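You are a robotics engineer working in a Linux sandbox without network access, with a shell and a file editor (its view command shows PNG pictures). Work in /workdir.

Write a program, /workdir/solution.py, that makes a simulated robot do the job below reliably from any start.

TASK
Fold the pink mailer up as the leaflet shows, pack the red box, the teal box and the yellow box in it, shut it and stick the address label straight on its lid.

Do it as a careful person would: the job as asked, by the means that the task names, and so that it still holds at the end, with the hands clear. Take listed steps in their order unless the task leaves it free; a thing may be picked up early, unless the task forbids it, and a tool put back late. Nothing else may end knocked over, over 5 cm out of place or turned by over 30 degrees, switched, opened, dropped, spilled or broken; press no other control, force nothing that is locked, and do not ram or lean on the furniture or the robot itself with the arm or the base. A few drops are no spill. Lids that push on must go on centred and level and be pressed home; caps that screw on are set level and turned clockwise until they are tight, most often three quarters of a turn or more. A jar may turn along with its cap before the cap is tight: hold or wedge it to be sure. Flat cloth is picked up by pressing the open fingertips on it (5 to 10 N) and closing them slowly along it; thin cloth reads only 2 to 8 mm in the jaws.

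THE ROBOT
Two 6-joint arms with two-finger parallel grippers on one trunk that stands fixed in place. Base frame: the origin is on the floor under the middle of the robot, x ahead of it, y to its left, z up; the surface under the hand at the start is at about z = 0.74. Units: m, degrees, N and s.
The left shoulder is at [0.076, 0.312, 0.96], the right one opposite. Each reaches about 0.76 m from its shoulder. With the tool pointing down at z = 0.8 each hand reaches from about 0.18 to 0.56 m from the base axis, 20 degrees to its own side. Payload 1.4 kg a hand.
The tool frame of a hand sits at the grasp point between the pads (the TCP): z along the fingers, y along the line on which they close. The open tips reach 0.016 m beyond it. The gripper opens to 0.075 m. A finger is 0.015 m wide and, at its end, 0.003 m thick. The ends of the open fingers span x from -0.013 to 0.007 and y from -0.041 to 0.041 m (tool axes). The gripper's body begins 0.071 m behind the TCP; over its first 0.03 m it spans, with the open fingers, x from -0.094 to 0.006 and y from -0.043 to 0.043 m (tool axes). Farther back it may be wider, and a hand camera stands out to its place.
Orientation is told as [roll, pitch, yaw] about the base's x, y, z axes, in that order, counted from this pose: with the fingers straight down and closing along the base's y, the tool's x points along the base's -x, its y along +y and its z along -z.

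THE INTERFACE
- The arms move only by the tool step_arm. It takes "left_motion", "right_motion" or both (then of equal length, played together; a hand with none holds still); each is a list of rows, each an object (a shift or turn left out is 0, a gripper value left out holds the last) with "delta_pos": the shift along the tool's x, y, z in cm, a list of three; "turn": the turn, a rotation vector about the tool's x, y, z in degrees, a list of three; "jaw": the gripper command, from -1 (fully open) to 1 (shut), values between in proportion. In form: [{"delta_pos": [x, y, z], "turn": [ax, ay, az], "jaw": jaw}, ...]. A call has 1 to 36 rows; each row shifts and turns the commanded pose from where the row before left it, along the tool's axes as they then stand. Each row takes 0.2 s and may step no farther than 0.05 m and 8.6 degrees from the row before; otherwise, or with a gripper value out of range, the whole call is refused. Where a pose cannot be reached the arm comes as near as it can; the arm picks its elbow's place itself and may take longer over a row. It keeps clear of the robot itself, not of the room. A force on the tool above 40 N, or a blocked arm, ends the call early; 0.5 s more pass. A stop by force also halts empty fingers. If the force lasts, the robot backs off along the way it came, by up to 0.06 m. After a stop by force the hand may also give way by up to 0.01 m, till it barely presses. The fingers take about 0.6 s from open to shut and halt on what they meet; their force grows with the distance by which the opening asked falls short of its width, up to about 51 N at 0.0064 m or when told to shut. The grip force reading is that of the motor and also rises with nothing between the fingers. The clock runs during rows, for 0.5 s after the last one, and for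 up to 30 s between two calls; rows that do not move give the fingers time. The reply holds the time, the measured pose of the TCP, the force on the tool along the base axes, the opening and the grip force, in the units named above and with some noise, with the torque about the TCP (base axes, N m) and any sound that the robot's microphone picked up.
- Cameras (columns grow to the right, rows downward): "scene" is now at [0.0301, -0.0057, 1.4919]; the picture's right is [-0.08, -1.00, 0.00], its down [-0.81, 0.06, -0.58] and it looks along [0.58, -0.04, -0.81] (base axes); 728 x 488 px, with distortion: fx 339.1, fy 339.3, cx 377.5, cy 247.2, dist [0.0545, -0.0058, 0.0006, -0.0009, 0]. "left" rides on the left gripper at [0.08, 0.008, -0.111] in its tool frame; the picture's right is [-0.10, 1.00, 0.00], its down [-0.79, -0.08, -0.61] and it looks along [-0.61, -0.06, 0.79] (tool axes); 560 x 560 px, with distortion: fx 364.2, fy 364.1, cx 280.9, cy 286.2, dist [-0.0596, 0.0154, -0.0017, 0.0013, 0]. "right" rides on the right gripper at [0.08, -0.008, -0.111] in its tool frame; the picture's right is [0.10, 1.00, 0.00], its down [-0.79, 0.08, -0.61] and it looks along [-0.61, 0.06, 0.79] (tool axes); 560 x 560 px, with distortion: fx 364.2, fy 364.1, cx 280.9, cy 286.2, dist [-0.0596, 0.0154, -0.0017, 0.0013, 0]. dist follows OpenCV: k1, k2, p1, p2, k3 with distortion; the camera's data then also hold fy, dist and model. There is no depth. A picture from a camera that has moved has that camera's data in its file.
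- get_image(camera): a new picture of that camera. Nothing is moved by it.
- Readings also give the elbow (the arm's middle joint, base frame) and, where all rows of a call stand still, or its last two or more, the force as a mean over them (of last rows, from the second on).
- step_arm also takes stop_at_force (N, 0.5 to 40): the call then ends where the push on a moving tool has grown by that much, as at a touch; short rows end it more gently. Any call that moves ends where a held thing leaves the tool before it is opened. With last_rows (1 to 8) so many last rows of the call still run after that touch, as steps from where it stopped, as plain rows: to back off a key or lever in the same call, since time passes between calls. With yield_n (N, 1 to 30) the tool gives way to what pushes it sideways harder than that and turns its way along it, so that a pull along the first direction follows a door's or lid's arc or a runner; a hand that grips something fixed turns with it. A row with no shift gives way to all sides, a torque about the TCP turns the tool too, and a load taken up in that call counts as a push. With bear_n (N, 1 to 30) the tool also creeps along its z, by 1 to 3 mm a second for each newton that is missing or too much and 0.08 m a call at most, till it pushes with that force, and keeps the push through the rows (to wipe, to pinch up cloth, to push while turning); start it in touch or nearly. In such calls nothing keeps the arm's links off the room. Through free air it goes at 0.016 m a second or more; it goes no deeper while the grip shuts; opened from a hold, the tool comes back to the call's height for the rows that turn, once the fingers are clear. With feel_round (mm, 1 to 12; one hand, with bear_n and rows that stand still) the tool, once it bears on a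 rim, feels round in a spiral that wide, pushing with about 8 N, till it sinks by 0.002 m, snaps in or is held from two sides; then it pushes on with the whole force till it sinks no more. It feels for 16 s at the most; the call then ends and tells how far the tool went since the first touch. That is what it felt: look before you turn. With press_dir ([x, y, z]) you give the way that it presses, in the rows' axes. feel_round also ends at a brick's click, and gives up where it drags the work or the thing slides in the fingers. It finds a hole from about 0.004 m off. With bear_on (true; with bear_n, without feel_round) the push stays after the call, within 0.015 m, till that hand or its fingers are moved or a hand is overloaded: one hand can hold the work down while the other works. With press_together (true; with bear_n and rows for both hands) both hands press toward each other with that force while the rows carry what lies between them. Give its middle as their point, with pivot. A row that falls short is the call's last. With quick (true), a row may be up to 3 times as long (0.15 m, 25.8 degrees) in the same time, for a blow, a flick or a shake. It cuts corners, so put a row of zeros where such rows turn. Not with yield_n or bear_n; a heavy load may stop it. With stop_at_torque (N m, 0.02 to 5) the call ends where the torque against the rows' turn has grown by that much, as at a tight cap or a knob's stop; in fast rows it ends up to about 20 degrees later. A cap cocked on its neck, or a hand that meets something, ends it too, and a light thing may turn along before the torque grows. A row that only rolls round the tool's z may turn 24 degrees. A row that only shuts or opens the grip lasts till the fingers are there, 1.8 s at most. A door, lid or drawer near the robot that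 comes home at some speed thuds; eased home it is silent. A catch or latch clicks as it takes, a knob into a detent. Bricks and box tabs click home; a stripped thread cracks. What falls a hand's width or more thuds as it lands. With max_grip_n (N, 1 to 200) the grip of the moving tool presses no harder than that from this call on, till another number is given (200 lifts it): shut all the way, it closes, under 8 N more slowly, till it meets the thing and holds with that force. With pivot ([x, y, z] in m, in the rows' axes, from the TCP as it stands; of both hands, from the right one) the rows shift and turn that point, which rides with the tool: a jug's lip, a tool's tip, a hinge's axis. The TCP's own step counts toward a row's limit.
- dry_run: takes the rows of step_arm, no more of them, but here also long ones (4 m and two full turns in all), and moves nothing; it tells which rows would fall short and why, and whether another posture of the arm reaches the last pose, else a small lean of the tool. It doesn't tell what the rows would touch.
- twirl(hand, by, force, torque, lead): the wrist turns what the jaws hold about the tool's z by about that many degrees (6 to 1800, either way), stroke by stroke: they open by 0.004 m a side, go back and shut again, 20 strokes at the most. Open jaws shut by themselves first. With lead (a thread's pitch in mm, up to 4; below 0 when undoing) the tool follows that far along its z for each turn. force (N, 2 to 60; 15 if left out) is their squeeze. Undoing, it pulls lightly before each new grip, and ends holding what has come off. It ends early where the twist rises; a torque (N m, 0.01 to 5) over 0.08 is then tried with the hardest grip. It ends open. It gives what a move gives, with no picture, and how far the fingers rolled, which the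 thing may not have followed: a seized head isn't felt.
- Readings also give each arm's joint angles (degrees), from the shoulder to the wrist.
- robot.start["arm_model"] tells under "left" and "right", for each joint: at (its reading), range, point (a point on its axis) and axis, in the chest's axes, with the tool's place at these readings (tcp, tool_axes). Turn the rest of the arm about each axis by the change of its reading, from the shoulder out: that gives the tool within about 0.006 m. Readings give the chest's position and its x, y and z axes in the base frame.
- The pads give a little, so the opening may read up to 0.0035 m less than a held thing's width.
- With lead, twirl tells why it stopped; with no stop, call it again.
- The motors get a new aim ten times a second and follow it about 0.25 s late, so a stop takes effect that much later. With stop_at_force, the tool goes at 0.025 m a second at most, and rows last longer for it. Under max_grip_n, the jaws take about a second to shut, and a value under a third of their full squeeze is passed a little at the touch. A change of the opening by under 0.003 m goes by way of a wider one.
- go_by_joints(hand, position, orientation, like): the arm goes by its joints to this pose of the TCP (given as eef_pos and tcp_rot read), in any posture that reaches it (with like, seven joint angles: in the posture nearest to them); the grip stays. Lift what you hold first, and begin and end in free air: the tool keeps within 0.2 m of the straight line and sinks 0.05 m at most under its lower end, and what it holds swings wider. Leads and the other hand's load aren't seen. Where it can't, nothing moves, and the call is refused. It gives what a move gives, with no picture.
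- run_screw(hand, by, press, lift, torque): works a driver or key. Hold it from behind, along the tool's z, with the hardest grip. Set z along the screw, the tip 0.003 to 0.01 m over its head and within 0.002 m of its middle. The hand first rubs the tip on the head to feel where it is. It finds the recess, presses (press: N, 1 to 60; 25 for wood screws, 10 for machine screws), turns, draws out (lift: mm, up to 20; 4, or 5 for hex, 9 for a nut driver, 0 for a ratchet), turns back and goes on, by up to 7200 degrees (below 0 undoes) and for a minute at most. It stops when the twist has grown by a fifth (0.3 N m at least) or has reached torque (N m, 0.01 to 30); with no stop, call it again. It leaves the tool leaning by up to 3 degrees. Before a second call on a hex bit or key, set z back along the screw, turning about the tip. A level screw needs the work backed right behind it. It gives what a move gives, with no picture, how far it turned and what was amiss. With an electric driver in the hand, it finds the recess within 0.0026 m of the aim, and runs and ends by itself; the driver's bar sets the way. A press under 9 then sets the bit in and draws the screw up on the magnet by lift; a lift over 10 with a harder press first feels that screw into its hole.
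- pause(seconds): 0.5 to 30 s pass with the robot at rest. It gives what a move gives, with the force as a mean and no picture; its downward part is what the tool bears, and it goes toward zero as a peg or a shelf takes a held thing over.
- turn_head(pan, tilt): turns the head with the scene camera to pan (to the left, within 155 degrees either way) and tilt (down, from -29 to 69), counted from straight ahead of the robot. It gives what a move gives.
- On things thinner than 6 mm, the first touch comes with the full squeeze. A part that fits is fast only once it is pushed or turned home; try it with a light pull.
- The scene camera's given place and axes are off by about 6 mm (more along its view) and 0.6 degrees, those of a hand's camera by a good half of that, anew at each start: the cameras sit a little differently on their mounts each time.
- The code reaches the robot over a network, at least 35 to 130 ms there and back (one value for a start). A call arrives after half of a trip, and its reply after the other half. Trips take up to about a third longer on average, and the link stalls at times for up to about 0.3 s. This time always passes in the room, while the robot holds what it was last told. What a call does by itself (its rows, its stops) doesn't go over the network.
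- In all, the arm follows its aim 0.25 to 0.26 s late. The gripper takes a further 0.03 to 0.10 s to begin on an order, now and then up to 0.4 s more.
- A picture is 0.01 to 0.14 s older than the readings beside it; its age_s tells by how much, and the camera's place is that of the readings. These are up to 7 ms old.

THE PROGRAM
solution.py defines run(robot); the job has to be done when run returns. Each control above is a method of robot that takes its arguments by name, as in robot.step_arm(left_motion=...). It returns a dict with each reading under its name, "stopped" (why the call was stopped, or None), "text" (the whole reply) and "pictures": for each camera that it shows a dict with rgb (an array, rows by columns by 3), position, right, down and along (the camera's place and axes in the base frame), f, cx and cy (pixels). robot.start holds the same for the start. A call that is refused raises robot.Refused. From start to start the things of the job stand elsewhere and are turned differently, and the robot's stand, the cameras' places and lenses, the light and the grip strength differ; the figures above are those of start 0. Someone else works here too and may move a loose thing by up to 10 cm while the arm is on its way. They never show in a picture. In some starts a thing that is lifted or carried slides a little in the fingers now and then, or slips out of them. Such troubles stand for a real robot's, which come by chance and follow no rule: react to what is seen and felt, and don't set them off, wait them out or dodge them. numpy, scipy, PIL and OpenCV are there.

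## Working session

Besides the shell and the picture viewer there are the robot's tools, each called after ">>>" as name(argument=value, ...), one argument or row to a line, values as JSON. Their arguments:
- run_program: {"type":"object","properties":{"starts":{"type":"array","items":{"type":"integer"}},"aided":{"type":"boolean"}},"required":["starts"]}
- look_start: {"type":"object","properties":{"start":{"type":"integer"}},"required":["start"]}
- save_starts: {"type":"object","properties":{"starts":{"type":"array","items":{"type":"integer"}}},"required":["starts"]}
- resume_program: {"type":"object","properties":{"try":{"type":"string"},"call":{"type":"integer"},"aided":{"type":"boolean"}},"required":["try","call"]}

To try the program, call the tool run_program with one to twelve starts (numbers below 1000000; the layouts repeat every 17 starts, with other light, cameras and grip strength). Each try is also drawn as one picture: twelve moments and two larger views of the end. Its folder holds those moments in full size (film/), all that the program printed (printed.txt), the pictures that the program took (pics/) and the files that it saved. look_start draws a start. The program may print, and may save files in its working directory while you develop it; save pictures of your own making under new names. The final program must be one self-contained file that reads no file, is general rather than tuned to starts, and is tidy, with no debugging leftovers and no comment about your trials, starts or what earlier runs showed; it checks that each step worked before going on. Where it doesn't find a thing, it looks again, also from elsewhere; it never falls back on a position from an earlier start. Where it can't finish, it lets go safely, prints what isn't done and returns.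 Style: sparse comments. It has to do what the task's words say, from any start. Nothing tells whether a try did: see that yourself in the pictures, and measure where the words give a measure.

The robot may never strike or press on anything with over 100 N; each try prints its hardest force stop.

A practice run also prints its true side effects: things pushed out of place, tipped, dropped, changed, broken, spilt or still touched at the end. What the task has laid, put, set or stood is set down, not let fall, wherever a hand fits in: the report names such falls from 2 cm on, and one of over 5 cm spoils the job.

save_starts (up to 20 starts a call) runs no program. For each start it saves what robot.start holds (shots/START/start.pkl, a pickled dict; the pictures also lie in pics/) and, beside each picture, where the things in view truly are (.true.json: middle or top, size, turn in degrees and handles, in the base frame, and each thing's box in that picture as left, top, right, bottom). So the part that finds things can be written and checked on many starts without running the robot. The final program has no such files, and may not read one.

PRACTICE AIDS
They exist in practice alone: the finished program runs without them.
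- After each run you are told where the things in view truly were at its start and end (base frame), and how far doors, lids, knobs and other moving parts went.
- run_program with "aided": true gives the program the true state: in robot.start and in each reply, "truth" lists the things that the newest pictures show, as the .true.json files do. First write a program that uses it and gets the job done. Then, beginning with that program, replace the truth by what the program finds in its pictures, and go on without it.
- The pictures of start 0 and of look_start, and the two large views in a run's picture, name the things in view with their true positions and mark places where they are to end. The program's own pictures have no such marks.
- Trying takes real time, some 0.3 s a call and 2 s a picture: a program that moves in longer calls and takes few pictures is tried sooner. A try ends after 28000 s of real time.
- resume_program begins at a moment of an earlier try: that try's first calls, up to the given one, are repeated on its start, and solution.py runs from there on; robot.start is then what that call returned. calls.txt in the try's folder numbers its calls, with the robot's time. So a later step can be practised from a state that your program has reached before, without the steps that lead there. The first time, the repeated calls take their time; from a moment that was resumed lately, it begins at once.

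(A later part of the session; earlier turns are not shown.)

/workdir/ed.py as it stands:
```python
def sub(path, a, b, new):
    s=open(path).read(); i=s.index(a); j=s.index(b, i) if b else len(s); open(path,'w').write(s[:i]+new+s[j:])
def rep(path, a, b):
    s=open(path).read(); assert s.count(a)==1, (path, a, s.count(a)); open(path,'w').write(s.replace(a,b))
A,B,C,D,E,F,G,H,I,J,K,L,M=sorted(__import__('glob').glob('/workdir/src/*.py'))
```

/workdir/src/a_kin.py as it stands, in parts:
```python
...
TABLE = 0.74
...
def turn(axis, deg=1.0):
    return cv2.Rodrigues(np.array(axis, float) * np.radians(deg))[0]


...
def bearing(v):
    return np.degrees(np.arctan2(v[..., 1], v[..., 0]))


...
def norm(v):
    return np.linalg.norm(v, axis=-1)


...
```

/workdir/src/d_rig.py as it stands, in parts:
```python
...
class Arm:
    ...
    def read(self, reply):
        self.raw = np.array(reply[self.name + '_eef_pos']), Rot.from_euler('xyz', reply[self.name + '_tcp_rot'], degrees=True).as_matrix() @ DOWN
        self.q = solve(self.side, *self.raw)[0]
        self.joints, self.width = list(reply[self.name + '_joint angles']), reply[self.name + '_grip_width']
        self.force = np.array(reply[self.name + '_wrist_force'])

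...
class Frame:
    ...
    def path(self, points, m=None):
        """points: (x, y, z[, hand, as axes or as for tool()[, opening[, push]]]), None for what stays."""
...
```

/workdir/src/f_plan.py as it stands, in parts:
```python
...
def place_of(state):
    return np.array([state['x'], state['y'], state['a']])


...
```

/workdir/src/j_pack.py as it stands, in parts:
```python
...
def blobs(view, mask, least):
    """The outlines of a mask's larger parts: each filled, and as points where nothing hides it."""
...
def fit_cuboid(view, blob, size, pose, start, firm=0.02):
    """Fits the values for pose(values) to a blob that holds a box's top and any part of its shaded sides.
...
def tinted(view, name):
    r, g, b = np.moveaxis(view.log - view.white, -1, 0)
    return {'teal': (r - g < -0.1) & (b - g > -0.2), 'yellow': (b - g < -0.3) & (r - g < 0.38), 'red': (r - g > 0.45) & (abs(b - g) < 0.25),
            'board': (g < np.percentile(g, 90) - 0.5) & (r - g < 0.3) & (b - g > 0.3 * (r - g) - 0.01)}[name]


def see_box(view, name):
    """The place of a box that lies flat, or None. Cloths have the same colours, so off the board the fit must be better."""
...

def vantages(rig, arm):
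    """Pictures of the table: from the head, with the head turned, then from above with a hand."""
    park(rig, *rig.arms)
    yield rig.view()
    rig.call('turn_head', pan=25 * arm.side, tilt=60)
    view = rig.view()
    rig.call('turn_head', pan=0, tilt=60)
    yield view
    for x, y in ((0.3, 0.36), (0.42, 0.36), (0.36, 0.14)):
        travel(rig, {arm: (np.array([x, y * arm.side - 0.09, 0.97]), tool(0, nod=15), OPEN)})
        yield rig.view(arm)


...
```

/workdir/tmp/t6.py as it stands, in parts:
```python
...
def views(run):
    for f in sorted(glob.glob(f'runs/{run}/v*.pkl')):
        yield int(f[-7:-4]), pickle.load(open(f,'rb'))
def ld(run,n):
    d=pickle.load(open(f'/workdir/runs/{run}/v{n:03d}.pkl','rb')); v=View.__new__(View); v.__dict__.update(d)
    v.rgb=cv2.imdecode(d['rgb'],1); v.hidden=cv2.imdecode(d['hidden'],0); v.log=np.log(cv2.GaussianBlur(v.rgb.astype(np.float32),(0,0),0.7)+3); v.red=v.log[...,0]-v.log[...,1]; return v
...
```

```bash
cd /workdir && cat src/c_vis.py; cat sm.py; cat tmp/t6.py; nproc
```

```text
class View:
    """A picture with the pose of its camera. An error e shifts that by e[:3] and turns it by e[3:]."""

    def __init__(self, pic):
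        self.rgb = pic['rgb']
        self.K = np.array([[pic['f'], 0, pic['cx']], [0, pic.get('fy', pic['f']), pic['cy']], [0, 0, 1.0]])
        self.D = np.array(pic.get('dist', [0] * 5), float)
        self.R = Rot.from_matrix(np.array([pic['right'], pic['down'], pic['along']], float).T).as_matrix()
        self.p = np.array(pic['position'], float)
        self.pivot = np.zeros(3)
        self.log = np.log(cv2.GaussianBlur(self.rgb.astype(np.float32), (0, 0), 0.7) + 3)
        self.red = self.log[..., 0] - self.log[..., 1]
        self.hidden = np.zeros(self.red.shape, np.uint8)

    def moved(self, e):
        if e is None:
            return self.p, self.R
        Q = turn(e[3:])
        return self.p + self.pivot - Q @ self.pivot + e[:3], Q @ self.R

    def project(self, P, e=None):
        p, R = self.moved(e)
        C = (np.reshape(P, (-1, 3)) - p) @ R
        x, y = (C[:, :2] / np.maximum(C[:, 2:], 0.01)).T
        r = np.minimum(x * x + y * y, 2.2)
        k1, k2, p1, p2, k3 = self.D
        bent = np.c_[x * k + 2 * p1 * x * y + p2 * (r + 2 * x * x), y * k + p1 * (r + 2 * y * y) + 2 * p2 * x * y]
        return (bent * self.K[[0, 1], [0, 1]] + self.K[:2, 2]).reshape(np.shape(P)[:-1] + (2,))

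    def onto(self, uv, z):
        flat = cv2.undistortPoints(np.array(uv, float).reshape(-1, 1, 2), self.K, self.D).reshape(-1, 2)
        rays = np.c_[flat, np.ones(len(flat))] @ self.R.T
        return self.p + rays * ((z - self.p[2]) / rays[:, 2])[:, None]

    @staticmethod
    def sample(img, uv):
        uv = np.asarray(uv, np.float32)
        grid = uv[:, None] if uv.ndim == 2 else uv
        out = cv2.remap(img, grid[..., 0], grid[..., 1], cv2.INTER_LINEAR, borderMode=cv2.BORDER_REPLICATE)
        return out.reshape(uv.shape[:-1] + img.shape[2:])

    def open_at(self, uv):
        h, w = self.red.shape
        return (uv > 2).all(-1) & (uv < [w - 3, h - 3]).all(-1) & (self.sample(self.hidden, uv) == 0)

    def fill(self, polygons, e=None):
        mask = np.zeros(self.red.shape, np.uint8)
        for P in polygons:
            P = np.linspace(P, np.roll(P, -1, 0), 5, endpoint=False).transpose(1, 0, 2).reshape(-1, 3)
            cv2.fillPoly(mask, [np.round(np.clip(self.project(P, e), -4000, 4000) * 8).astype(np.int32)], 255, shift=3)
        return mask

    def hide(self, parts):
        for P in parts:
            P = P[(P - self.p) @ self.R[:, 2] > 0.02]
            if len(P) > 2:
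                cv2.fillConvexPoly(self.hidden, cv2.convexHull(np.clip(self.project(P), -4000, 4000).astype(np.int32)), 255)
        self.hidden = cv2.dilate(self.hidden, np.ones((7, 7), np.uint8))


def silhouette(view, state, e=None):
    """Rim points of the mailer that should stand out against the room: index, pixel, outward normal."""
    P, along = rim(state)
    uv = view.project(P, e)
    n = (view.project(P + along * 0.001, e) - uv)[:, ::-1] * [1, -1]
    n /= norm(n)[:, None] + 1e-9
    mask = view.fill(outlines(state), e)
    ahead, behind = (np.max([view.sample(mask, uv + n * s * k) for k in (2.5, 5)], 0) > 127 for s in (1, -1))
    n[ahead] *= -1
    i = np.flatnonzero((ahead != behind) & view.open_at(uv) & ((P - view.p) @ view.R[:, 2] > 0.03))
    return i, uv[i], n[i]


def find_edges(view, uv, n, reach):
    """How far along n the picture goes from pink to something bright that is not pink."""
    t = np.arange(-reach - 3, reach + 4.0)
    line = uv[:, None] + n[:, None] * t[:, None]
    red, light, seen = view.sample(view.red, line), view.sample(view.log[..., 0], line), view.open_at(line)
    slope = red[:, 2:-4] - red[:, 4:-2]
    gain = light[:, 6:] - light[:, :-6]
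    least = np.where(light[:, 6:] > np.log(250), 0.06, 0.11)
    ok = (red[:, :-6] - red[:, 6:] > least) & (gain > -0.3) & (gain < 0.9) & seen[:, 6:] & seen[:, :-6]
    score = np.where(ok, slope, 0) * np.exp(-0.8 * (t[3:-3] / reach) ** 2)
    r, k = np.arange(len(uv)), score.argmax(1)
    a, b, c = (slope[r, np.clip(k + d, 0, 2 * reach)] for d in (-1, 0, 1))
    return k - reach + np.clip((a - c) / (2 * np.minimum(a - 2 * b + c, -1e-6)), -0.5, 0.5), score[r, k] > 0.006


class Fit:
    """Fits the values named in `free` (name: how far it may be off) and the camera's error to the silhouette."""

    def __init__(self, view, state, free, camera, reaches=(24, 16, 10, 6, 4)):
        self.start, self.keys = dict(state), list(free)
        self.scale = np.array(list(free.values()) + [camera[0]] * 3 + [camera[1]] * 3)
        self.state, self.e, self.count, self.share = dict(state), np.zeros(6), 0, 0.0
        x = np.zeros(len(self.scale))
        for reach in reaches:
            i, uv, n = silhouette(view, *self.unpack(x))
            if len(i) < 15:
                return
            d, ok = find_edges(view, uv, n, reach)
            if ok.sum() < 15:
                return
            i, n, goal = i[ok], n[ok], (uv + n * d[:, None])[ok]

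            def miss(x):
                state, e = self.unpack(x)
                return ((view.project(rim(state)[0][i], e) - goal) * n).sum(1)
            r = miss(x)
            J = np.array([miss(x + 0.01 * u) - r for u in np.eye(len(x))]).T / 0.01
            step = np.zeros(len(x))
            for part in (0.5, 0.3, 0.2, 0.2):
                soft = max(part * reach, 1.5)
                w = (1 + ((r + J @ step) / soft) ** 2) ** -2 / (1.5 + 0.4 * soft) ** 2
                info = J.T @ (J * w[:, None])
                step = -np.linalg.solve(info + np.eye(len(x)), J.T @ (w * r) + x)
            x = x + step
        self.state, self.e = self.unpack(x)
        self.info = info / np.outer(self.scale, self.scale)
        self.spread = dict(zip(self.keys, np.sqrt(np.diag(np.linalg.inv(info + np.eye(len(x))))) * self.scale))
        self.edges = i, goal, n, miss(x)
        self.count = (abs(self.edges[3]) < 2).sum()
        self.share = self.count / len(ok)

    def unpack(self, x):
        x = x * self.scale
        return {**self.start, **{k: self.start.get(k, 0) + d for k, d in zip(self.keys, x)}}, x[-6:]


CELL = 0.004
GRID = np.stack(np.meshgrid(np.arange(0.0, 0.9, CELL), np.arange(-0.8, 0.7, CELL), [TABLE], indexing='ij'), -1)[:, :, 0]


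def table_colour(view):
    uv = view.project(GRID[70:140, 70:290])
    colours = view.sample(view.log, uv)[view.open_at(uv)]
    bright = colours[colours[:, 1] > np.percentile(colours[:, 1], 90) - 0.25]
    red = bright[:, 0] - bright[:, 1]
    return np.median(bright[red < np.percentile(red, 15) + 0.06], 0)


def pinkness(view):
    """1 where the picture shows the mailer's pink, -1 where it does not, 0 where the robot is in the way."""
    r, g, b = np.moveaxis(view.log - table_colour(view), -1, 0)
    pink = (r - g > 0.13) & (r - g < 0.45) & (r > -0.75) & (b - g > -0.12) & (b - g < 0.45 * (r - g) + 0.03)
    return (np.where(pink, 1, -1) * (view.hidden == 0)).astype(np.float32)


def locate(view, state, angles, radius):
    """Slides the mailer's silhouette over the pink of a scene picture, to within `radius` of its last place."""
    uv = view.project(GRID)
    votes = np.maximum(view.sample(pinkness(view), uv), -0.7) * view.open_at(uv)
    pad = int(radius / CELL)
    votes = cv2.copyMakeBorder(votes, pad, pad, pad, pad, cv2.BORDER_CONSTANT, value=0)
    best = (-np.inf, state)
    for a in angles:
        shape = (view.sample(view.fill(outlines({**state, 'a': a})), uv) / 255).astype(np.float32)
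        _, score, _, (j, i) = cv2.minMaxLoc(cv2.matchTemplate(votes, shape, cv2.TM_CCORR))
        if score > best[0]:
            best = (score, {**state, 'x': state['x'] + (i - pad) * CELL, 'y': state['y'] + (j - pad) * CELL, 'a': wrap(a)})
    return best[1]


def unfold(view, state, free):
    """Tries the creases that may be far off one by one, for the silhouette that covers the pink best."""
    votes, start = pinkness(view), state
    for name in 2 * [name for name in NAMES if name in free and (free[name] >= 6 or 'ear' in name)]:
        offs = np.linspace(-4, 4, 17)
        tries = [{**state, name: start[name] + max(free[name], 14 * ('ear' in name)) * k} for k in offs]
        state = tries[np.argmax([votes[view.fill(outlines(s)) > 0].sum() for s in tries] - 3 * offs ** 2)]
    return state
import sys,glob,re
for d in sorted(glob.glob(f'/workdir/runs/{sys.argv[1]}*'),key=lambda d:int(d.split('start')[1])):
    out=[];step='';n=0
    try: L=open(d+'/log.txt').read().split('\n')
    except OSError: continue
    for i,l in enumerate(L,1):
        if l.startswith('--'):
            w=l.split()[1:]; again=w[-1].isdigit(); step=' '.join(x for x in w if x!='the')
            if again: out.append(f'{i}:AGAIN {step}')
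        elif l.startswith('TROUBLE'): out.append(f'{i}:[{step}] {l[8:110]}')
        elif l.startswith('!!') and not (l.startswith('!! route') and float(l.split()[-1])<15): out.append(f'{i}:{l[3:40]}')
        elif '** moved' in l: out.append(f'{i}:{l.strip()[3:60]}')
        elif '>>' in l and 'click' not in l and 'stopped in row' not in l: out.append(f'{i}:{l.strip()[4:90]}')
    last=[l for l in L if l.startswith('==')]
    print(d.split('_')[1], f"carry{sum(l.startswith('carry') for l in L)} drag{sum(l.startswith('drag ') for l in L)} lines{len(L)}", last[-1][2:150] if last else '', '\n    '+' ; '.join(out))
exec(open('/workdir/tv.py').read())
import re
def views(run):
    for f in sorted(glob.glob(f'runs/{run}/v*.pkl')):
        yield int(f[-7:-4]), pickle.load(open(f,'rb'))
def ld(run,n):
    d=pickle.load(open(f'/workdir/runs/{run}/v{n:03d}.pkl','rb')); v=View.__new__(View); v.__dict__.update(d)
    v.rgb=cv2.imdecode(d['rgb'],1); v.hidden=cv2.imdecode(d['hidden'],0); v.log=np.log(cv2.GaussianBlur(v.rgb.astype(np.float32),(0,0),0.7)+3); v.red=v.log[...,0]-v.log[...,1]; return v
def boxviews(name):
    for s in (17,18,19,20,21,22,23,24,27,29,30,32):
        run=f'095_start{s}'; 
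        for n,d in views(run):
            t=d['truth'].get(name+' box')
            if n>60 and d['cam']=='left' and t and np.hypot(*(np.array(t['centre'])-d['hands'][0][0][0])[:2])<0.02 and d['hands'][0][1]>0.06: yield run,n
2
```

```bash
cd /workdir && cat tv.py | head -30; cat plan.py; cat fake.py; for s in 17 18 19 20 21 22 23 24 27 29 30 32; do grep -h -A3 '^box' runs/095_start$s/log.txt | grep -E '^box|seen' | cut -c1-90 | tr '\n' ';'; echo; done
```

```text
import pickle,glob,sys,os,json,time
for f in sorted(glob.glob('/workdir/src/*.py')):
    exec(compile(open(f).read(),f,'exec'))
np.set_printoptions(precision=4,suppress=True,linewidth=200)
def draw(v,S,fit=None,sc=1):
    im=cv2.resize(v.rgb[:,:,::-1].copy(),None,fx=sc,fy=sc,interpolation=cv2.INTER_CUBIC); e=None if fit is None else fit.e
    cs,_=cv2.findContours(cv2.resize(v.hidden,None,fx=sc,fy=sc),cv2.RETR_LIST,cv2.CHAIN_APPROX_NONE); cv2.drawContours(im,cs,-1,(0,200,200),1)
    for p in v.project(rim(S)[0],e): cv2.circle(im,tuple(np.clip((p+.5)*sc,-9999,9999).astype(int).tolist()),1,(255,80,0),-1)
    if fit is not None and fit.count:
        for p,r in zip(fit.edges[1],fit.edges[3]): cv2.circle(im,tuple(((p+.5)*sc).astype(int).tolist()),1,(0,255,0) if abs(r)<2 else (0,0,255),-1)
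    return im
def sheet(ims,cols,sc=1,path='/workdir/tmp/a.png'):
    ims=[cv2.resize(i,None,fx=sc,fy=sc,interpolation=cv2.INTER_AREA) for i in ims]; H=max(i.shape[0] for i in ims); W=max(i.shape[1] for i in ims)
    ims=[cv2.copyMakeBorder(i,0,H-i.shape[0],0,W-i.shape[1],cv2.BORDER_CONSTANT) for i in ims]
    while len(ims)%cols: ims.append(np.zeros_like(ims[0]))
    cv2.imwrite(path,np.vstack([np.hstack(ims[k:k+cols]) for k in range(0,len(ims),cols)]))
def load(run,n):
    d=pickle.load(open(glob.glob(f'/workdir/runs/{run}*/v{n:03d}.pkl')[0],'rb')); v=View.__new__(View); v.__dict__.update(d)
    v.rgb=cv2.imdecode(d['rgb'],1); v.hidden=cv2.imdecode(d['hidden'],0); v.log=np.log(cv2.GaussianBlur(v.rgb.astype(np.float32),(0,0),0.7)+3); v.red=v.log[...,0]-v.log[...,1]; return v
TN={'front':'front wall','back':'back wall','lid':'lid','flap':'tuck flap'}
for n,w in (('L','left '),('R','right ')): TN.update({n+'front ear':w+'front ear',n+'back ear':w+'back ear',n+'outer':w+'outer wall',n+'top':w+'wall top',n+'inner':w+'inner wall',n+'wing':w+'lid wing'})
def tstate(v): return {**v.state,**{k:v.truth[t]['now'] for k,t in TN.items() if t in v.truth}}
def shot(s):
    st=pickle.load(open(f'/workdir/shots/{s}/start.pkl','rb')); v=View(st['pictures']['scene']); arms=Arm('left',st),Arm('right',st); v.hide(arms[0].parts()+arms[1].parts())
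    T={t['name']:t for t in (lambda j: j if isinstance(j,list) else j.get('things',j))(json.load(open(glob.glob(f'/workdir/shots/{s}/pics/*scene.true.json')[0])))}
    return v,T
exec(open('/workdir/fake.py').read())
LEAF=[(.82,.28),(.72,.19),(.76,.23),(.74,.205),(.71,.19),(.79,.228),(.685,.19),(.68,.19),(.79,.28),(.67,.19),(.76,.225),(.755,.225),(.64,.19),(.69,.2),(.72,.2),(.74,.215),(.675,.19)]
LAY="0: .481,-.059,-25|.509,.276,90|.445,-.393,-78; 1: .379,-.101,-36|.404,.207,90|.387,-.503,-103; 2: .495,.086,-100|.458,.32,80|.432,-.351,-75; 3: .494,-.256,114|.433,.105,110|.422,-.557,-69; 4: .356,-.003,14|.463,.267,87|.398,-.38,-82; 5: .427,-.176,-20|.439,.16,90|.467,-.48,-98; 6: .328,-.182,-9|.57,.146,90|.383,-.497,-77; 7: .344,-.25,-21|.444,.123,90|.365,-.507,-122; 8: .443,-.156,28|.492,.183,100|.518,-.495,-97; 9: .345,-.153,-16|.318,.267,160|.392,-.471,-122; 10: .449,.056,38|.425,.351,72|.462,-.295,-72; 11: .423,.003,-33|.447,.285,95|.436,-.399,-88; 12: .298,-.154,15|.358,.154,78|.309,-.462,-119; 13: .332,-.24,37|.385,.148,100|.384,-.503,-126; 14: .376,-.178,2|.347,.261,13|.404,-.51,-96; 15: .394,-.113,-2|.595,.209,76|.43,-.518,-83; 16: .419,-.205,102|.487,.187,90|.387,-.444,-104"
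LAY=[[np.array(eval(p)) for p in l.split(':')[1].split('|')] for l in LAY.split(';')]
def layout(s):
    p,R=np.array([.23,.33,.976]),tool(0); rig=Rig(Fake([dict(name='left',sent=(p,R),width=0),dict(name='right',sent=(p*[1,-1,1],R),width=0)],False))
    m,b,f=LAY[s]; rig.mailer.update(zip('xya',m))
    def box(c,a,h): q=(GRID[...,:2]-c)@turn(Z,a)[:2,:2]; return (abs(q)<h).all(-1)
    fc=f[:2]+unit(f[2]+90)[:2]*0.035; fm=np.any([box(fc+(fc-[.03,0])*k,f[2],[.06,.06]) for k in (0,.05,.11)],0)
    rig.table=Table(LEAF[s][1],[(.04,box(b[:2],b[2],[.065,.135])),(.08,fm|np.roll(fm,-6,0)),(.3,GRID[...,0]>LEAF[s][0])]); return rig
def tryjobs(rig,*jobs):
    here=place_of(rig.mailer); sc=margins(jobs[0],here[None]).max()
    if sc>7: return f'{sc:.0f}'
    g=best_place(rig,jobs); sp=slide(rig,g)[1]; rig.mailer.update(zip('xya',g)); return f'({sc:.0f})>{g[0]*1000:.0f},{g[1]*1000:.0f},{g[2]:.0f} m{margins(jobs[0],g[None]).max():.0f} s{sp:.0f}'
def why(way,place):
    tips,Q=spread(way.tips,np.array([place],float)); R=Q[0]@way.axes; q,st=solve(way.arm.side,tips[0]-R@TIP,R)
    m=np.minimum(q-LOW,HIGH-q)
    print(way.arm.name,way.frame.flip,way.frame.at[:2],' '.join(f"{'s' if s+5<x.min() else x.argmin()}:{min(s+5,x.min()):.0f}" for x,s in zip(m,st)), 'tot',way.margin(np.array([place],float)).round())
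def amap(rig,job,amin=-180):
    P=corners(np.arange(0.29,0.5,0.015),np.arange(-0.32,0.13,0.02),np.arange(-180,180,10)); ok=standing(rig,P)>8; P=P[ok]; sc=margins(job,P).max((1,2))
    print(' | '.join(f"{a}: {sc[k].max():.0f}@{P[k][sc[k].argmax()][0]*1000:.0f},{P[k][sc[k].argmax()][1]*1000:.0f} n{(sc[k]>9).sum()}" for a in range(-180,180,10) for k in [P[:,2]==a] if k.any() and sc[k].max()>0))
def terms(way,place):
    P=np.array([place],float); tips,axes=way.poses(P); tips,axes=tips[0],axes[0]; arm=way.arm; rig=way.frame.rig
    q,st=solve(arm.side,tips-axes@TIP,axes); m=np.minimum(q-LOW,HIGH-q); k=np.unravel_index(m.argmin(),m.shape)
    C=balls(arm.side,tips,axes); cl=rig.table.clearance(C)-RADII; kc=np.unravel_index(cl.argmin(),cl.shape); tr=off_trunk(C)
    return f"{arm.name[0]}{way.frame.flip:+d} {way.points[0][3] if isinstance(way.points[0][3],tuple) else ''} j{k[1]}@{k[0]}:{m.min():.0f} st@{st.argmin()}:{st.min()+5:.0f} cl{kc[1]}@{kc[0]}:{cl.min()*700:.0f} tr@{tr.argmin()}:{(tr.min()-.012)*700:.0f}"
def pair(a,b,place):
    P=np.array([place],float); left=unit(90-P[:,2]); ap=a.wrists[:,None]-b.wrists
    crossed=((left@ap.reshape(-1,3).T*a.arm.side).min(1)+0.05)*500
    A,B=(balls(w.arm.side,*w.poses(P))[0][w.alone:] for w in (a,b)); g=between(A[:,None],B[None],-3)
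    return f"cross {crossed[0]:.0f} gap{np.unravel_index(g.argmin(),g.shape)[0]},{np.unravel_index(g.argmin(),g.shape)[1]}:{(g.min()-.015)*500:.0f}"
def explain(rig,job,place=None,n=1):
    P=PLACES[(standing(rig,PLACES)[0]>8)&BENCH] if place is None else np.array([place],float); S=margins(job,P)
    for f in np.argsort(-S,None)[:n]:
        k,i,j=np.unravel_index(f,S.shape); print('  ',(P[k]*[1000,1000,1]).round(),S[k,i,j].round(),'|',terms(job[0][i],P[k]),*(['|',terms(job[1][j],P[k]),'|',pair(job[0][i],job[1][j],P[k])] if len(job)>1 else []))
exec(open('/workdir/tv.py').read())
def note(*a): print(*a)
class Fake:
    def __init__(s,arms,verbose=True): s.P={a['name']:list(a['sent']) for a in arms}; s.W={a['name']:a['width'] for a in arms}; s.start=s.reply(); s.verbose=verbose
    def reply(s):
        r={'stopped':None,'text':''}
        for n,(p,R) in s.P.items(): r.update({n+'_eef_pos':p,n+'_tcp_rot':Rot.from_matrix(R@DOWN).as_euler('xyz',degrees=True),n+'_grip_width':s.W[n],n+'_wrist_force':[0,0,0]})
        return r
    def step_arm(s,**k):
        for n in s.P:
            for i,row in enumerate(k.get(n+'_motion',[])):
                p,R=s.P[n]; s.P[n]=[p+R@row['delta_pos']/100,R@turn(row['turn'])]; s.W[n]=(1-row['jaw'])/2*OPEN
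                if s.verbose==n: print(n,i+1,(s.P[n][0]*1000).round(),solve(1 if n=='left' else -1,*s.P[n])[0].round(1))
        return s.reply()
def fake(run,stage,verbose=False):
    st=[pickle.loads(v) for v in pickle.load(open(glob.glob(f'/workdir/runs/{run}*/state.pkl')[0],'rb')).values()]
    name,d,arms=[x for x in st if x[0]==stage][0]; rig=Rig(Fake(arms,verbose)); rig.__dict__.update(d); rig.table=Table.__new__(Table); rig.table.__dict__.update(d['table'])
    for a,x in zip(rig.arms,arms): a.__dict__.update(x)
    return rig
box teal [506.2 283 0] 10 54.64 50 (0, 0, 0, 40);box teal [506.2 283.1 0.3] 10 54.65 50 (0, 0, 0, 40);box teal [506.2 283 0] 10 54.64 50 (0, 0, 0, 40);box teal [506.2 283 0] 10 54.64 50 (0, 0, 0, 40);box teal [506.2 283 0] 10 54.64 50 (0, 0, 0, 40);box teal [506.2 283.1 0.3] 10 54.65 50 (0, 0, 0, 40);box teal [506.2 283.1 0.3] 10 54.65 50 (0, 0, 0, 40);box yellow [423.3 281.9 90.5] 10 33.29 55 (0, 0, 0, 40);   seen [-12.2 -2.7 0.5] 0.01;box red [589 284.2 90.7] 10 -19.83 40 (90, 0, 0, 0);box red [513.8 282.1 -89.5] 10 21.81 40 (-90, 0, 0, 30);   seen [-3.6 -12 180] 0;box red [539.4 281.6 90.5] 10 17.63 40 (-90, 0, 0, 30);   seen [-1 -0.3 0.1] 0.01;
box teal [403.1 204.3 6.2] 10 35.1 50 (0, 0, 0, 40);   seen [-0.6 -0.8 86.8] 0.01;box yellow [319.4 200.8 92.7] 10 34.03 45 (0, 0, 0, 40);   seen [-1.7 4.3 -0.2] 0.01;box red [486.9 207.2 91.2] 10 27.01 40 (-90, 0, 0, 30);   seen [0.8 -2.2 1.3] 0.01;
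box teal [459.1 327.2 78] 10 42.42 50 (0, 0, 0, 40);   seen [-3.4 3.1 88.6] 0.01;box yellow [543.1 312 79.5] 10 55.25 55 (0, 0, 0, 40);box yellow [542.9 312.1 79.2] 10 55.25 55 (0, 0, 0, 40);   seen [11.3 -1.7 15.8] 0;box red [375.2 343.2 -100.6] 10 36.43 40 (-90, 0, 0, 30);   seen [-1.7 -0.3 179.2] 0.01;
box teal [425.4 113.6 19.2] 10 55.03 50 (0, 0, 0, 40);box teal [396.7 105.4 22.3] 10 45.94 50 (0, 0, 0, 40);   seen [-5 -0.2 81] 0.01;box yellow [505.2 142.2 112.7] 10 57.71 55 (0, 0, 0, 40);   seen [-6.2 0.2 -4] 0.01;box red [338.9 85.8 -76.9] 10 45.24 40 (-90, 0, 0, 30);   seen [-2.3 3.4 180.8] 0.01;
box teal [476.4 252.1 87.4] 10 41.33 50 (0, 0, 0, 40);box teal [450.7 237 -5.2] 10 35.39 50 (0, 0, 0, 40);   seen [-3.6 -0.7 90.5] 0.01;box yellow [562.6 249.4 85.3] 10 64.82 55 (0, 0, 0, 40);   seen [-4.3 1.9 3.1] 0.01;box red [391.3 254.3 -91] 10 23.29 40 (-90, 0, 0, 30);   seen [2 7.8 179.6] 0.01;
box teal [444.7 152.6 -1.2] 10 19.32 50 (0, 0, 0, 40);   seen [-5 -0.3 89.4] 0.01;box yellow [360.6 155 87.3] 10 12.87 55 (0, 0, 0, 40);   seen [-7.9 -0.3 1.8] 0.01;box red [528.3 149.7 -89.8] 10 9.07 40 (-90, 0, 0, 30);   seen [1.6 3.3 178.6] 0.01;
box teal [572.3 144.7 85.2] 10 26.41 50 (0, 0, 0, 40);   seen [-7.1 -0.7 -87.8] 0.01;box yellow [653.1 143.4 -13.8] 10 13.92 45 (0, 0, 0, 40);   seen [-1.4 -0.5 101.3] 0.01;box yellow [664.4 138.5 76.9] 10 1.89 55 (0, 0, 0, 40);box yellow [664.1 138.4 76.9] 10 2.21 55 (0, 0, 0, 40);box yellow [664.1 138.4 76.9] 10 2.21 55 (0, 0, 0, 40);box yellow [664.1 138.5 77.1] 10 2.2 55 (0, 0, 0, 40);box yellow [664.1 138.5 77.1] 10 2.2 55 (0, 0, 0, 40);box yellow [664.1 138.5 77.1] 10 2.2 55 (0, 0, 0, 40);box red [485.7 147.1 -90.1] 10 29.34 40 (-90, 0, 0, 30);   seen [1.1 4.4 179.1] 0.01;
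box teal [447.1 124.6 0.2] 10 52.37 50 (0, 0, 0, 40);   seen [-4.7 -0.6 -3.3] 0.01;box yellow [362.8 126.7 88.4] 10 14.37 55 (0, 0, 0, 40);   seen [12.6 -1 -0.4] 0;box red [531.1 122.7 -92.6] 10 25.5 40 (-90, 0, 0, 30);   seen [0.4 -0.2 1.8] 0.01;
box teal [330.8 323 35.5] 10 30.77 50 (0, 0, 0, 40);box teal [330.7 322.8 35.7] 10 30.6 50 (0, 0, 0, 40);box teal [330.6 322.8 35.9] 10 30.46 50 (0, 0, 0, 40);box teal [331.1 322.9 34.2] 10 31.58 50 (0, 0, 0, 40);box teal [330.8 322.9 35.7] 10 30.63 50 (0, 0, 0, 40);box teal [330.9 322.9 35.7] 10 30.64 50 (0, 0, 0, 40);box teal [330.5 322.8 35.4] 10 30.73 50 (0, 0, 0, 40);box yellow [280.5 391 35.1] 10 1.73 55 (0, 0, 0, 40);box yellow [279.8 390.3 36.3] 10 -0.63 55 (0, 0, 0, 40);box yellow [279.8 390 34.4] 10 2.39 55 (0, 0, 0, 40);   seen [-1.8 -3.4 1.8] 0.01;box red [379.9 254.1 36.9] 10 41.93 40 (90, 0, 0, 30);   seen [-3.2 0.4 0.1] 0.01;
box teal [355.3 154.9 -14] 10 17.83 50 (0, 0, 0, 40);box teal [355.3 155 -14.2] 10 17.83 50 (0, 0, 0, 40);box teal [355.3 155 -14.2] 10 17.83 50 (0, 0, 0, 40);box teal [355.3 155.1 -13.8] 10 17.83 50 (0, 0, 0, 40);box teal [355.3 155 -14.2] 10 24.56 50 (0, 0, 0, 40);box teal [355.3 155 -14.2] 10 24.56 50 (0, 0, 0, 40);box teal [355.3 154.8 -14] 10 24.82 50 (0, 0, 0, 40);box yellow [273.9 177.1 74.8] 10 21.56 45 (0, 0, 0, 40);   seen [-0.7 3.5 0] 0.01;box red [436.2 132.3 75.3] 10 30.06 40 (-90, 0, 0, 30);   seen [0 1.1 -0.4] 0.01;
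box teal [389.2 142 9.4] 10 27.39 50 (0, 0, 0, 40);   seen [-4.3 0.7 -3.4] 0.01;box yellow [473.2 157 98.8] 10 49.72 55 (0, 0, 0, 40);   seen [-4.7 0.1 0.7] 0.01;box yellow [439.3 35 94.3] 0 35 55 (0, 0, 0, 40);   seen [-1.8 1.3 0.2] 0;box red [305.7 126.8 -80] 10 15.01 40 (-90, 0, 0, 30);   seen [-1.9 3.3 180.8] 0.01;
box teal [596.4 212.6 -15.2] 10 69.08 50 (0, 0, 0, 40);box teal [596.4 212.8 -15.4] 10 69.07 50 (0, 0, 0, 40);box teal [596.3 213.1 -14.6] 10 69.12 50 (0, 0, 0, 40);box yellow [514.4 233 76] 10 57.08 55 (0, 0, 0, 40);   seen [-3.6 -0.1 -1.4] 0.01;box red [677.6 192.3 -103.8] 10 -107.06 40 (90, 0, 0, 0);box red [543.9 224.7 -102.9] 10 17.07 40 (-90, 0, 0, 30);   seen [-1.5 -3.3 179.9] 0.01;box red [568.8 219.6 -102.3] 10 1.57 40 (90, 0, 0, 0);
```

```bash
cd /workdir && cat > tmp/e7.py <<'E'
import sys; sys.path.insert(0,'/workdir')
from ed import *
rep(J,"'teal': (r - g < -0.1) & (b - g > -0.2), 'yellow': (b - g < -0.3) & (r - g < 0.38), 'red': (r - g > 0.45)","'teal': (r - g < -0.055) & (b - g > -0.2), 'yellow': (b - g < -0.3) & (r - g < 0.38), 'red': (r - g > 0.42)")
rep(J,"def vantages(",'''def see_close(view, name, box):
    """The place of a box as the hand's camera sees it from nearby, or None if it is not about where it was."""
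    size, best = GOODS[name], (0.65, None)
    centre = np.array([box['x'], box['y'], TABLE + box['level'] + size[2] / 2])
    for blob, a in product(blobs(view, tinted(view, name), 600), box['a'] + np.array([0, 90])):
        share, seen, x = fit_cuboid(view, blob, size, lambda x: (centre + x[:3] / 1000, turn(Z, a + x[3])), np.zeros(4), np.array([0.2, 0.2, 0.6, 0.2]))
        note('   close', name, share, seen, x)
        if seen > 0.5 and share > best[0] and norm(x * [1, 1, 2, 1]) < 30:
            best = (share, dict(zip('xyza', (*centre[:2] + x[:2] / 1000, x[2] / 1000, box['a'] + x[3]))))
    return best[1]


def vantages(''')
E
python3 tmp/e7.py; cat > tmp/t7.py <<'E'
exec(open('/workdir/tmp/t6.py').read())
N=[]
def note(*a): N.append(a)
for s in (17,18,19,20,21,22,23,24,27,29,30,32):
    run=f'095_start{s}'; done=Counter()
    for n,d in views(run):
        if n<40 or d['cam']!='left' or d['hands'][0][1]<0.058: continue
        for name in GOODS:
            t=d['truth'].get(name+' box')
            if t and np.hypot(*(np.array(t['centre'])-d['hands'][0][0][0])[:2])<0.025 and done[name]<2:
                done[name]+=1
                v=ld(run,n); sv=None
                for k in range(n-1,n-6,-1):
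                    u=ld(run,k)
                    if u.cam=='scene': sv=see_box(u,name); 
                    if sv: break
                if not sv: print(s,n,name,'no scene'); continue
                N.clear(); r=see_close(v,name,sv); h=turn(Z,bearing(v.R[:,2]))
                print(s,n,name,'scene-true',((place_of(sv)[:2]-t['centre'][:2])*1000).round(),round((sv['a']-t['yaw']+45)%90-45),'close',None if r is None else (np.array([r['x']-sv['x'],r['y']-sv['y'],r['z']])@h*1000).round(),r and round(r['a']-sv['a']),[(round(a[2],2),round(a[3],2)) for a in N if a[2]>0.2])
E
python3 tmp/t7.py
```

```text
17 91 teal scene-true [-3.  7.] -1 close [ 3. -2. -6.] 1 [(np.float64(0.98), np.float64(1.03)), (np.float64(0.98), np.float64(1.03))]
17 94 teal scene-true [-3.  7.] -1 close [ 4. -3. -6.] 1 [(np.float64(0.98), np.float64(1.03)), (np.float64(0.98), np.float64(1.03))]
17 112 yellow scene-true [-1.  7.] -1 close [-2. -2. -5.] 0 [(np.float64(0.98), np.float64(1.02)), (np.float64(0.94), np.float64(1.02)), (np.float64(0.83), np.float64(0.64)), (np.float64(0.75), np.float64(0.42))]
17 115 red scene-true [-4.  7.] 0 close [ 3. -2. -3.] 0 [(np.float64(0.98), np.float64(1.02)), (np.float64(0.2), np.float64(0.97)), (np.float64(0.3), np.float64(0.91))]
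17 117 red scene-true [-4.  7.] 1 close [ 3. -1. -1.] 0 [(np.float64(0.98), np.float64(1.02)), (np.float64(0.21), np.float64(0.97))]
18 81 teal scene-true [ 1. -2.] -2 close [ 6. -2. -2.] 1 [(np.float64(0.98), np.float64(1.03)), (np.float64(0.98), np.float64(1.03))]
18 86 yellow scene-true [ 0. -2.] 0 close [ 4. -1. -4.] -1 [(np.float64(0.97), np.float64(1.03)), (np.float64(0.74), np.float64(1.02))]
18 94 red scene-true [-2. -3.] -2 close [ 5.  1. -2.] 2 [(np.float64(0.98), np.float64(1.02)), (np.float64(0.21), np.float64(0.98))]
19 101 teal scene-true [2. 8.] 0 close [ 3.  1. -3.] 0 [(np.float64(0.98), np.float64(1.03)), (np.float64(0.98), np.float64(1.03))]
19 106 yellow scene-true [2. 9.] 1 close [ 2. -1. -3.] -1 [(np.float64(0.97), np.float64(1.03)), (np.float64(0.94), np.float64(1.02))]
19 108 yellow scene-true [2. 9.] 0 close [ 2. -1. -3.] -1 [(np.float64(0.97), np.float64(1.03)), (np.float64(0.94), np.float64(1.02))]
19 113 red scene-true [1. 7.] 0 close [ 5.  3. -3.] 0 [(np.float64(0.98), np.float64(1.02)), (np.float64(0.21), np.float64(0.95))]
20 103 teal scene-true [-6.  4.] 0 close [ 1.  2. -4.] 1 [(np.float64(0.98), np.float64(1.03)), (np.float64(0.98), np.float64(1.03))]
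20 105 yellow scene-true [-7.  4.] 4 close [ 1.  2. -3.] -3 [(np.float64(0.97), np.float64(1.03)), (np.float64(0.94), np.float64(1.02)), (np.float64(0.39), np.float64(0.85)), (np.float64(0.75), np.float64(0.73))]
20 107 red scene-true [-6.  4.] 0 close [ 4. -2. -4.] 0 [(np.float64(0.98), np.float64(1.02))]
21 92 teal scene-true [ 15. -10.] -1 close [ 3. -1. -4.] 0 [(np.float64(0.98), np.float64(1.03)), (np.float64(0.98), np.float64(1.03))]
21 97 yellow scene-true [ 15. -13.] -4 close [ 1.  2. -2.] 3 [(np.float64(0.97), np.float64(1.03)), (np.float64(0.94), np.float64(1.02))]
21 102 red scene-true [ 13. -11.] -2 close [-1.  1. -4.] 1 [(np.float64(0.98), np.float64(1.02)), (np.float64(0.2), np.float64(0.99))]
22 85 teal scene-true [ 6. -7.] -1 close [ 3.  0. -4.] 0 [(np.float64(0.98), np.float64(1.03)), (np.float64(0.98), np.float64(1.03))]
22 90 yellow scene-true [ 7. -6.] -2 close [ 1.  0. -4.] 1 [(np.float64(0.98), np.float64(1.03)), (np.float64(0.93), np.float64(1.02)), (np.float64(0.59), np.float64(0.38)), (np.float64(0.66), np.float64(0.44))]
22 95 red scene-true [ 5. -8.] -1 close [ 1.  1. -2.] 0 [(np.float64(0.98), np.float64(1.02)), (np.float64(0.2), np.float64(0.98))]
23 82 teal scene-true [ 3. -1.] 2 close [ 1. -0. -4.] -1 [(np.float64(0.97), np.float64(1.02)), (np.float64(0.97), np.float64(1.02))]
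23 87 yellow scene-true [-2. -1.] -12 close [ 6.  0. -3.] 11 [(np.float64(0.94), np.float64(1.02)), (np.float64(0.98), np.float64(1.03))]
23 93 yellow scene-true [ 2. -1.] 3 close None None []
23 99 red scene-true [ 1. -2.] 0 close [ 2.  0. -4.] 0 [(np.float64(0.98), np.float64(1.02)), (np.float64(0.21), np.float64(0.99))]
24 90 teal scene-true [3. 2.] -1 close [ 1. -1. -2.] 1 [(np.float64(0.98), np.float64(1.03)), (np.float64(0.98), np.float64(1.03))]
24 92 yellow scene-true [4. 2.] -1 close [ 0. -0. -2.] 0 [(np.float64(0.97), np.float64(1.03)), (np.float64(0.94), np.float64(1.02)), (np.float64(0.88), np.float64(0.55)), (np.float64(0.87), np.float64(0.64))]
24 94 red scene-true [4. 1.] 1 close [ 2. -2. -2.] -1 [(np.float64(0.98), np.float64(1.02)), (np.float64(0.22), np.float64(0.99))]
27 85 teal scene-true [-8.  8.] -2 close [ 6. -5. -3.] 2 [(np.float64(0.97), np.float64(1.03)), (np.float64(0.97), np.float64(1.03))]
27 87 teal scene-true [-8.  8.] -2 close [ 6. -4. -3.] 2 [(np.float64(0.97), np.float64(1.03)), (np.float64(0.97), np.float64(1.03))]
27 101 yellow scene-true [-10.   7.] -3 close [ 7. -3. -2.] 2 [(np.float64(0.97), np.float64(1.03)), (np.float64(0.95), np.float64(1.02))]
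27 103 red scene-true [-11.   5.] 0 close [ 2.  2. -2.] 0 [(np.float64(0.98), np.float64(1.02)), (np.float64(0.2), np.float64(0.98))]
29 89 teal scene-true [-2.  1.] -1 close [ 3. -2. -2.] 1 [(np.float64(0.98), np.float64(1.02)), (np.float64(0.98), np.float64(1.02))]
29 91 teal scene-true [-2.  1.] -1 close [ 5. -2. -1.] 0 [(np.float64(0.97), np.float64(1.03)), (np.float64(0.97), np.float64(1.03))]
29 103 yellow scene-true [-2.  0.] 0 close [ 2. -1. -2.] 0 [(np.float64(0.98), np.float64(1.02)), (np.float64(0.72), np.float64(1.03))]
29 105 red scene-true [-3.  2.] 0 close [ 4. -1. -3.] 0 [(np.float64(0.98), np.float64(1.02)), (np.float64(0.2), np.float64(0.99))]
30 84 teal scene-true [ 5. -6.] -1 close [ 2.  2. -3.] 2 [(np.float64(0.98), np.float64(1.03)), (np.float64(0.98), np.float64(1.03))]
30 89 yellow scene-true [ 5. -7.] -1 close [ 1.  1. -2.] 1 [(np.float64(0.81), np.float64(0.42)), (np.float64(0.9), np.float64(0.67)), (np.float64(0.98), np.float64(1.03)), (np.float64(0.94), np.float64(1.02))]
30 93 yellow scene-true [ 3. -6.] 0 close [ 4.  2. -2.] 0 [(np.float64(0.97), np.float64(1.03)), (np.float64(0.94), np.float64(1.02))]
30 98 red scene-true [ 5. -6.] 0 close [ 1. -2. -5.] 0 [(np.float64(0.98), np.float64(1.02)), (np.float64(0.22), np.float64(1.0))]
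32 85 teal scene-true [2. 4.] -1 close [ 2. -4. -3.] 1 [(np.float64(0.97), np.float64(1.03)), (np.float64(0.97), np.float64(1.03)), (np.float64(0.29), np.float64(0.2)), (np.float64(0.29), np.float64(0.2))]
32 87 teal scene-true [2. 4.] 0 close [ 1. -4. -3.] 0 [(np.float64(0.97), np.float64(1.03)), (np.float64(0.97), np.float64(1.03))]
32 91 yellow scene-true [2. 4.] 0 close [ 1. -1. -2.] 0 [(np.float64(0.98), np.float64(1.03)), (np.float64(0.94), np.float64(1.02)), (np.float64(0.44), np.float64(0.41)), (np.float64(0.51), np.float64(0.59))]
32 94 red scene-true [2. 4.] 0 close [ 1.  1. -2.] -1 [(np.float64(0.98), np.float64(1.02))]
```

```bash
cd /workdir && for s in 19 20 22; do awk '/^-- crease the front wall/{p=1} /^-- fold the left ears/{p=0} p' runs/095_start$s/log.txt | grep -v '^led\|look\|peek' | cut -c1-210 | sed 's/ \(LID\|TF\)-\?[0-9]*//g' | head -24; echo; done
```

```text
-- crease the front wall 
goal [410 20 -100] -5.08 13.79 20
carry left 1 (-58, -45, 32, (90, 0, 0)) 25
clamp    l c [-59 -43 30] d [15 5 13] w 1.5 F [0 1 4] | M473,67,-71 BW84 FW86 RBE-29
   ways 5 21 9.2
   miss left [-4.9 -4.6 -5.3] [-3 0.9 0]
!! room right -4 None
   >> ['right hand out of reach, approached as far as the arm can: row 21 (row 21: the arm would meet the other arm; short by 0.011 m and 3.0 degrees)']
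   miss right [-127.2 68.4 65.9] [0.3 -3 -0.1]
press    r c [20 -73 2] d [1 -1 -3] w 0 F [1 -2 14] | M410,-2,-97 BW82 FW51 RBE-29
swing    l c [-94 55 32] d [3 -3 -2] w 0 F [0 3 -2] | M410,-2,-97 BW82 FW52 RBE-29
swing    l c [-78 55 40] d [1 -4 -1] w 0 F [-1 -1 -1] | M410,-2,-97 BW82 FW66 RBE-29 RFE-4
swing    l c [-63 55 46] d [-6 -2 -3] w 0 F [-1 0 -1] | M411,-3,-98 BW82 FW73 RBE-29 RFE-13
swing    l c [-53 55 46] d [3 3 -3] w 0 F [-2 -4 0] | M412,-12,-104 BW82 FW80 RBE-30 RFE-12
swing    l c [-35 55 41] d [-1 4 -3] w 0 F [-2 1 1] | M412,-18,-108 BW82 FW87 RBE-30 RFE-14
swing    l c [-21 55 30] d [-6 5 -6] w 0 F [-4 -3 2] | M411,-23,-111 BW82 FW86 RBE-30 RFE-7
swing    l c [-15 55 22] d [-9 4 -9] w 0 F [-2 0 1] | M411,-26,-113 BW82 FW80 RBE-30 RFE-2
back     l c [-106 55 90] d [-2 -2 -3] w 0 F [1 -1 -1] | M411,-26,-113 BW82 FW51 RBE-31 RFE-2
== crease the front wall (not yet): call 224 t 370.6 view 59 M411,-26,-113 FW51 RFE-2 
-- crease the front wall 1
goal [410 20 -100] -0.1 13.79 20
carry left 1 (-58, -45, 32, (90, 0, 0)) 25
   miss left [-3 -6.2 -4.3] [-3 1.8 -0.3]
clamp    l c [-57 -46 31] d [7 5 11] w 1.5 F [-1 1 4] | M412,-36,-112/1 BW86 RBE-30 RFE-2

-- crease the front wall 
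goal [410 -140 -70] -6.44 12.96 12
carry left 1 (-58, -45, 32, (90, 0, 0)) 25
clamp    l c [-58 -44 29] d [8 3 14] w 1.6 F [-2 1 4] | M450,-85,-78 BW78 FW87 RBE-13
   ways 0 27 12.96
press    r c [21 75 0] d [-2 1 -3] w 0 F [1 2 17] | M422,-158,-68 BW76 FW49 LBE-13
swing    l c [-93 -56 36] d [7 0 3] w 0 F [-1 0 0] | M422,-158,-68 BW76 FW59 LBE-13
swing    l c [-71 -56 45] d [-1 0 -2] w 0 F [-4 0 1] | M422,-158,-68 BW76 FW73 LBE-13
swing    l c [-57 -56 48] d [-1 0 -4] w 0 F [-3 0 -1] | M422,-158,-68 BW76 LBE-13
swing    l c [-42 -56 45] d [-1 0 -4] w 0 F [-4 0 0] | M422,-158,-68 BW76 FW110 LBE-13
swing    l c [-28 -56 37] d [-1 -1 -3] w 0 F [-5 0 2] | M422,-158,-68 BW76 FW130 LBE-13
swing    l c [-17 -56 24] d [-3 -1 3] w 0 F [-5 0 4] | M422,-159,-68 BW76 FW143 LBE-13 LFE-9 RBE-13 RFE-9
   >> ['left hand out of reach, approached as far as the arm can: row 1 (row 1: the arm would meet the other arm; short by 0.012 m and 0.0 degrees)']
back     l c [-107 -57 92] d [85 1 -61] w 0 F [2 0 2] | M422,-159,-68 BW76 FW139 LBE-13 LFE-6 RBE-13 RFE-6
!! route right 13 3 [0 13] 7.31 7.31 41.32 88 17.69
   >> ['the left forearm leant on something, up to 5 N']
   miss left [34.8 -81.3 -64.5] [1.4 -0.2 1]
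== crease the front wall: call 205 t 337.7 view 53 M438,-189,-56 RBE-13 

-- crease the front wall 
goal [410 -160 -70] -13.54 12.96 24
carry right 1 (-58, -45, 32, (90, 0, 0)) 25
!! route right 20 1 [1 17] 8.31 8.31 62.51 22.8 16.69
clamp    r c [-58 -39 31] d [6 1 8] w 1.5 F [0 1 0] | M419,-53,-87/1 BW84 RBE-29
   ways 0 24 11.65
   miss left [-3.7 3.9 -8.9] [0.5 -0.8 0.9]
press    r c [23 74 -1] d [0 0 -2] w 0 F [0 -2 12] | M408,-167,-67 BW82 FW51 LBE-28
swing    l c [-86 -60 35] d [9 1 7] w 0 F [-2 1 1] | M408,-167,-67 BW82 FW65 LBE-28
swing    l c [-60 -60 44] d [0 1 2] w 0 F [-3 0 0] | M408,-167,-67 BW82 FW83 LBE-28
swing    l c [-44 -60 43] d [-1 1 2] w 0 F [-5 0 1] | M408,-167,-67 BW82 FW100 LBE-28
swing    l c [-31 -59 37] d [0 1 2] w 0 F [-3 -1 0] | M408,-167,-67 BW82 FW118 LBE-28
swing    l c [-20 -59 27] d [1 1 3] w 0 F [-5 0 2] | M408,-167,-67 BW82 FW135 LBE-28 RBE-28
swing    l c [-15 -59 20] d [3 0 7] w 0 F [-5 0 4] | M408,-169,-66 BW82 FW142 LBE-28 LFE-7 RBE-28 RFE-7
   >> ['left hand out of reach, approached as far as the arm can: row 1 (row 1: the arm would meet the other arm; short by 0.009 m and 0.0 degrees)']
back     l c [-105 -60 88] d [87 2 -54] w 0 F [2 -1 0] | M408,-169,-66 BW82 FW132 LBE-28
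!! route right 13 3 [0 13] 3.55 3.55 33.09 88 21.45
   miss left [30.1 -78.9 -55.3] [1.9 -0.1 0.2]
== crease the front wall: call 181 t 280.3 view 49 M429,-192,-59 RBE-28 
```

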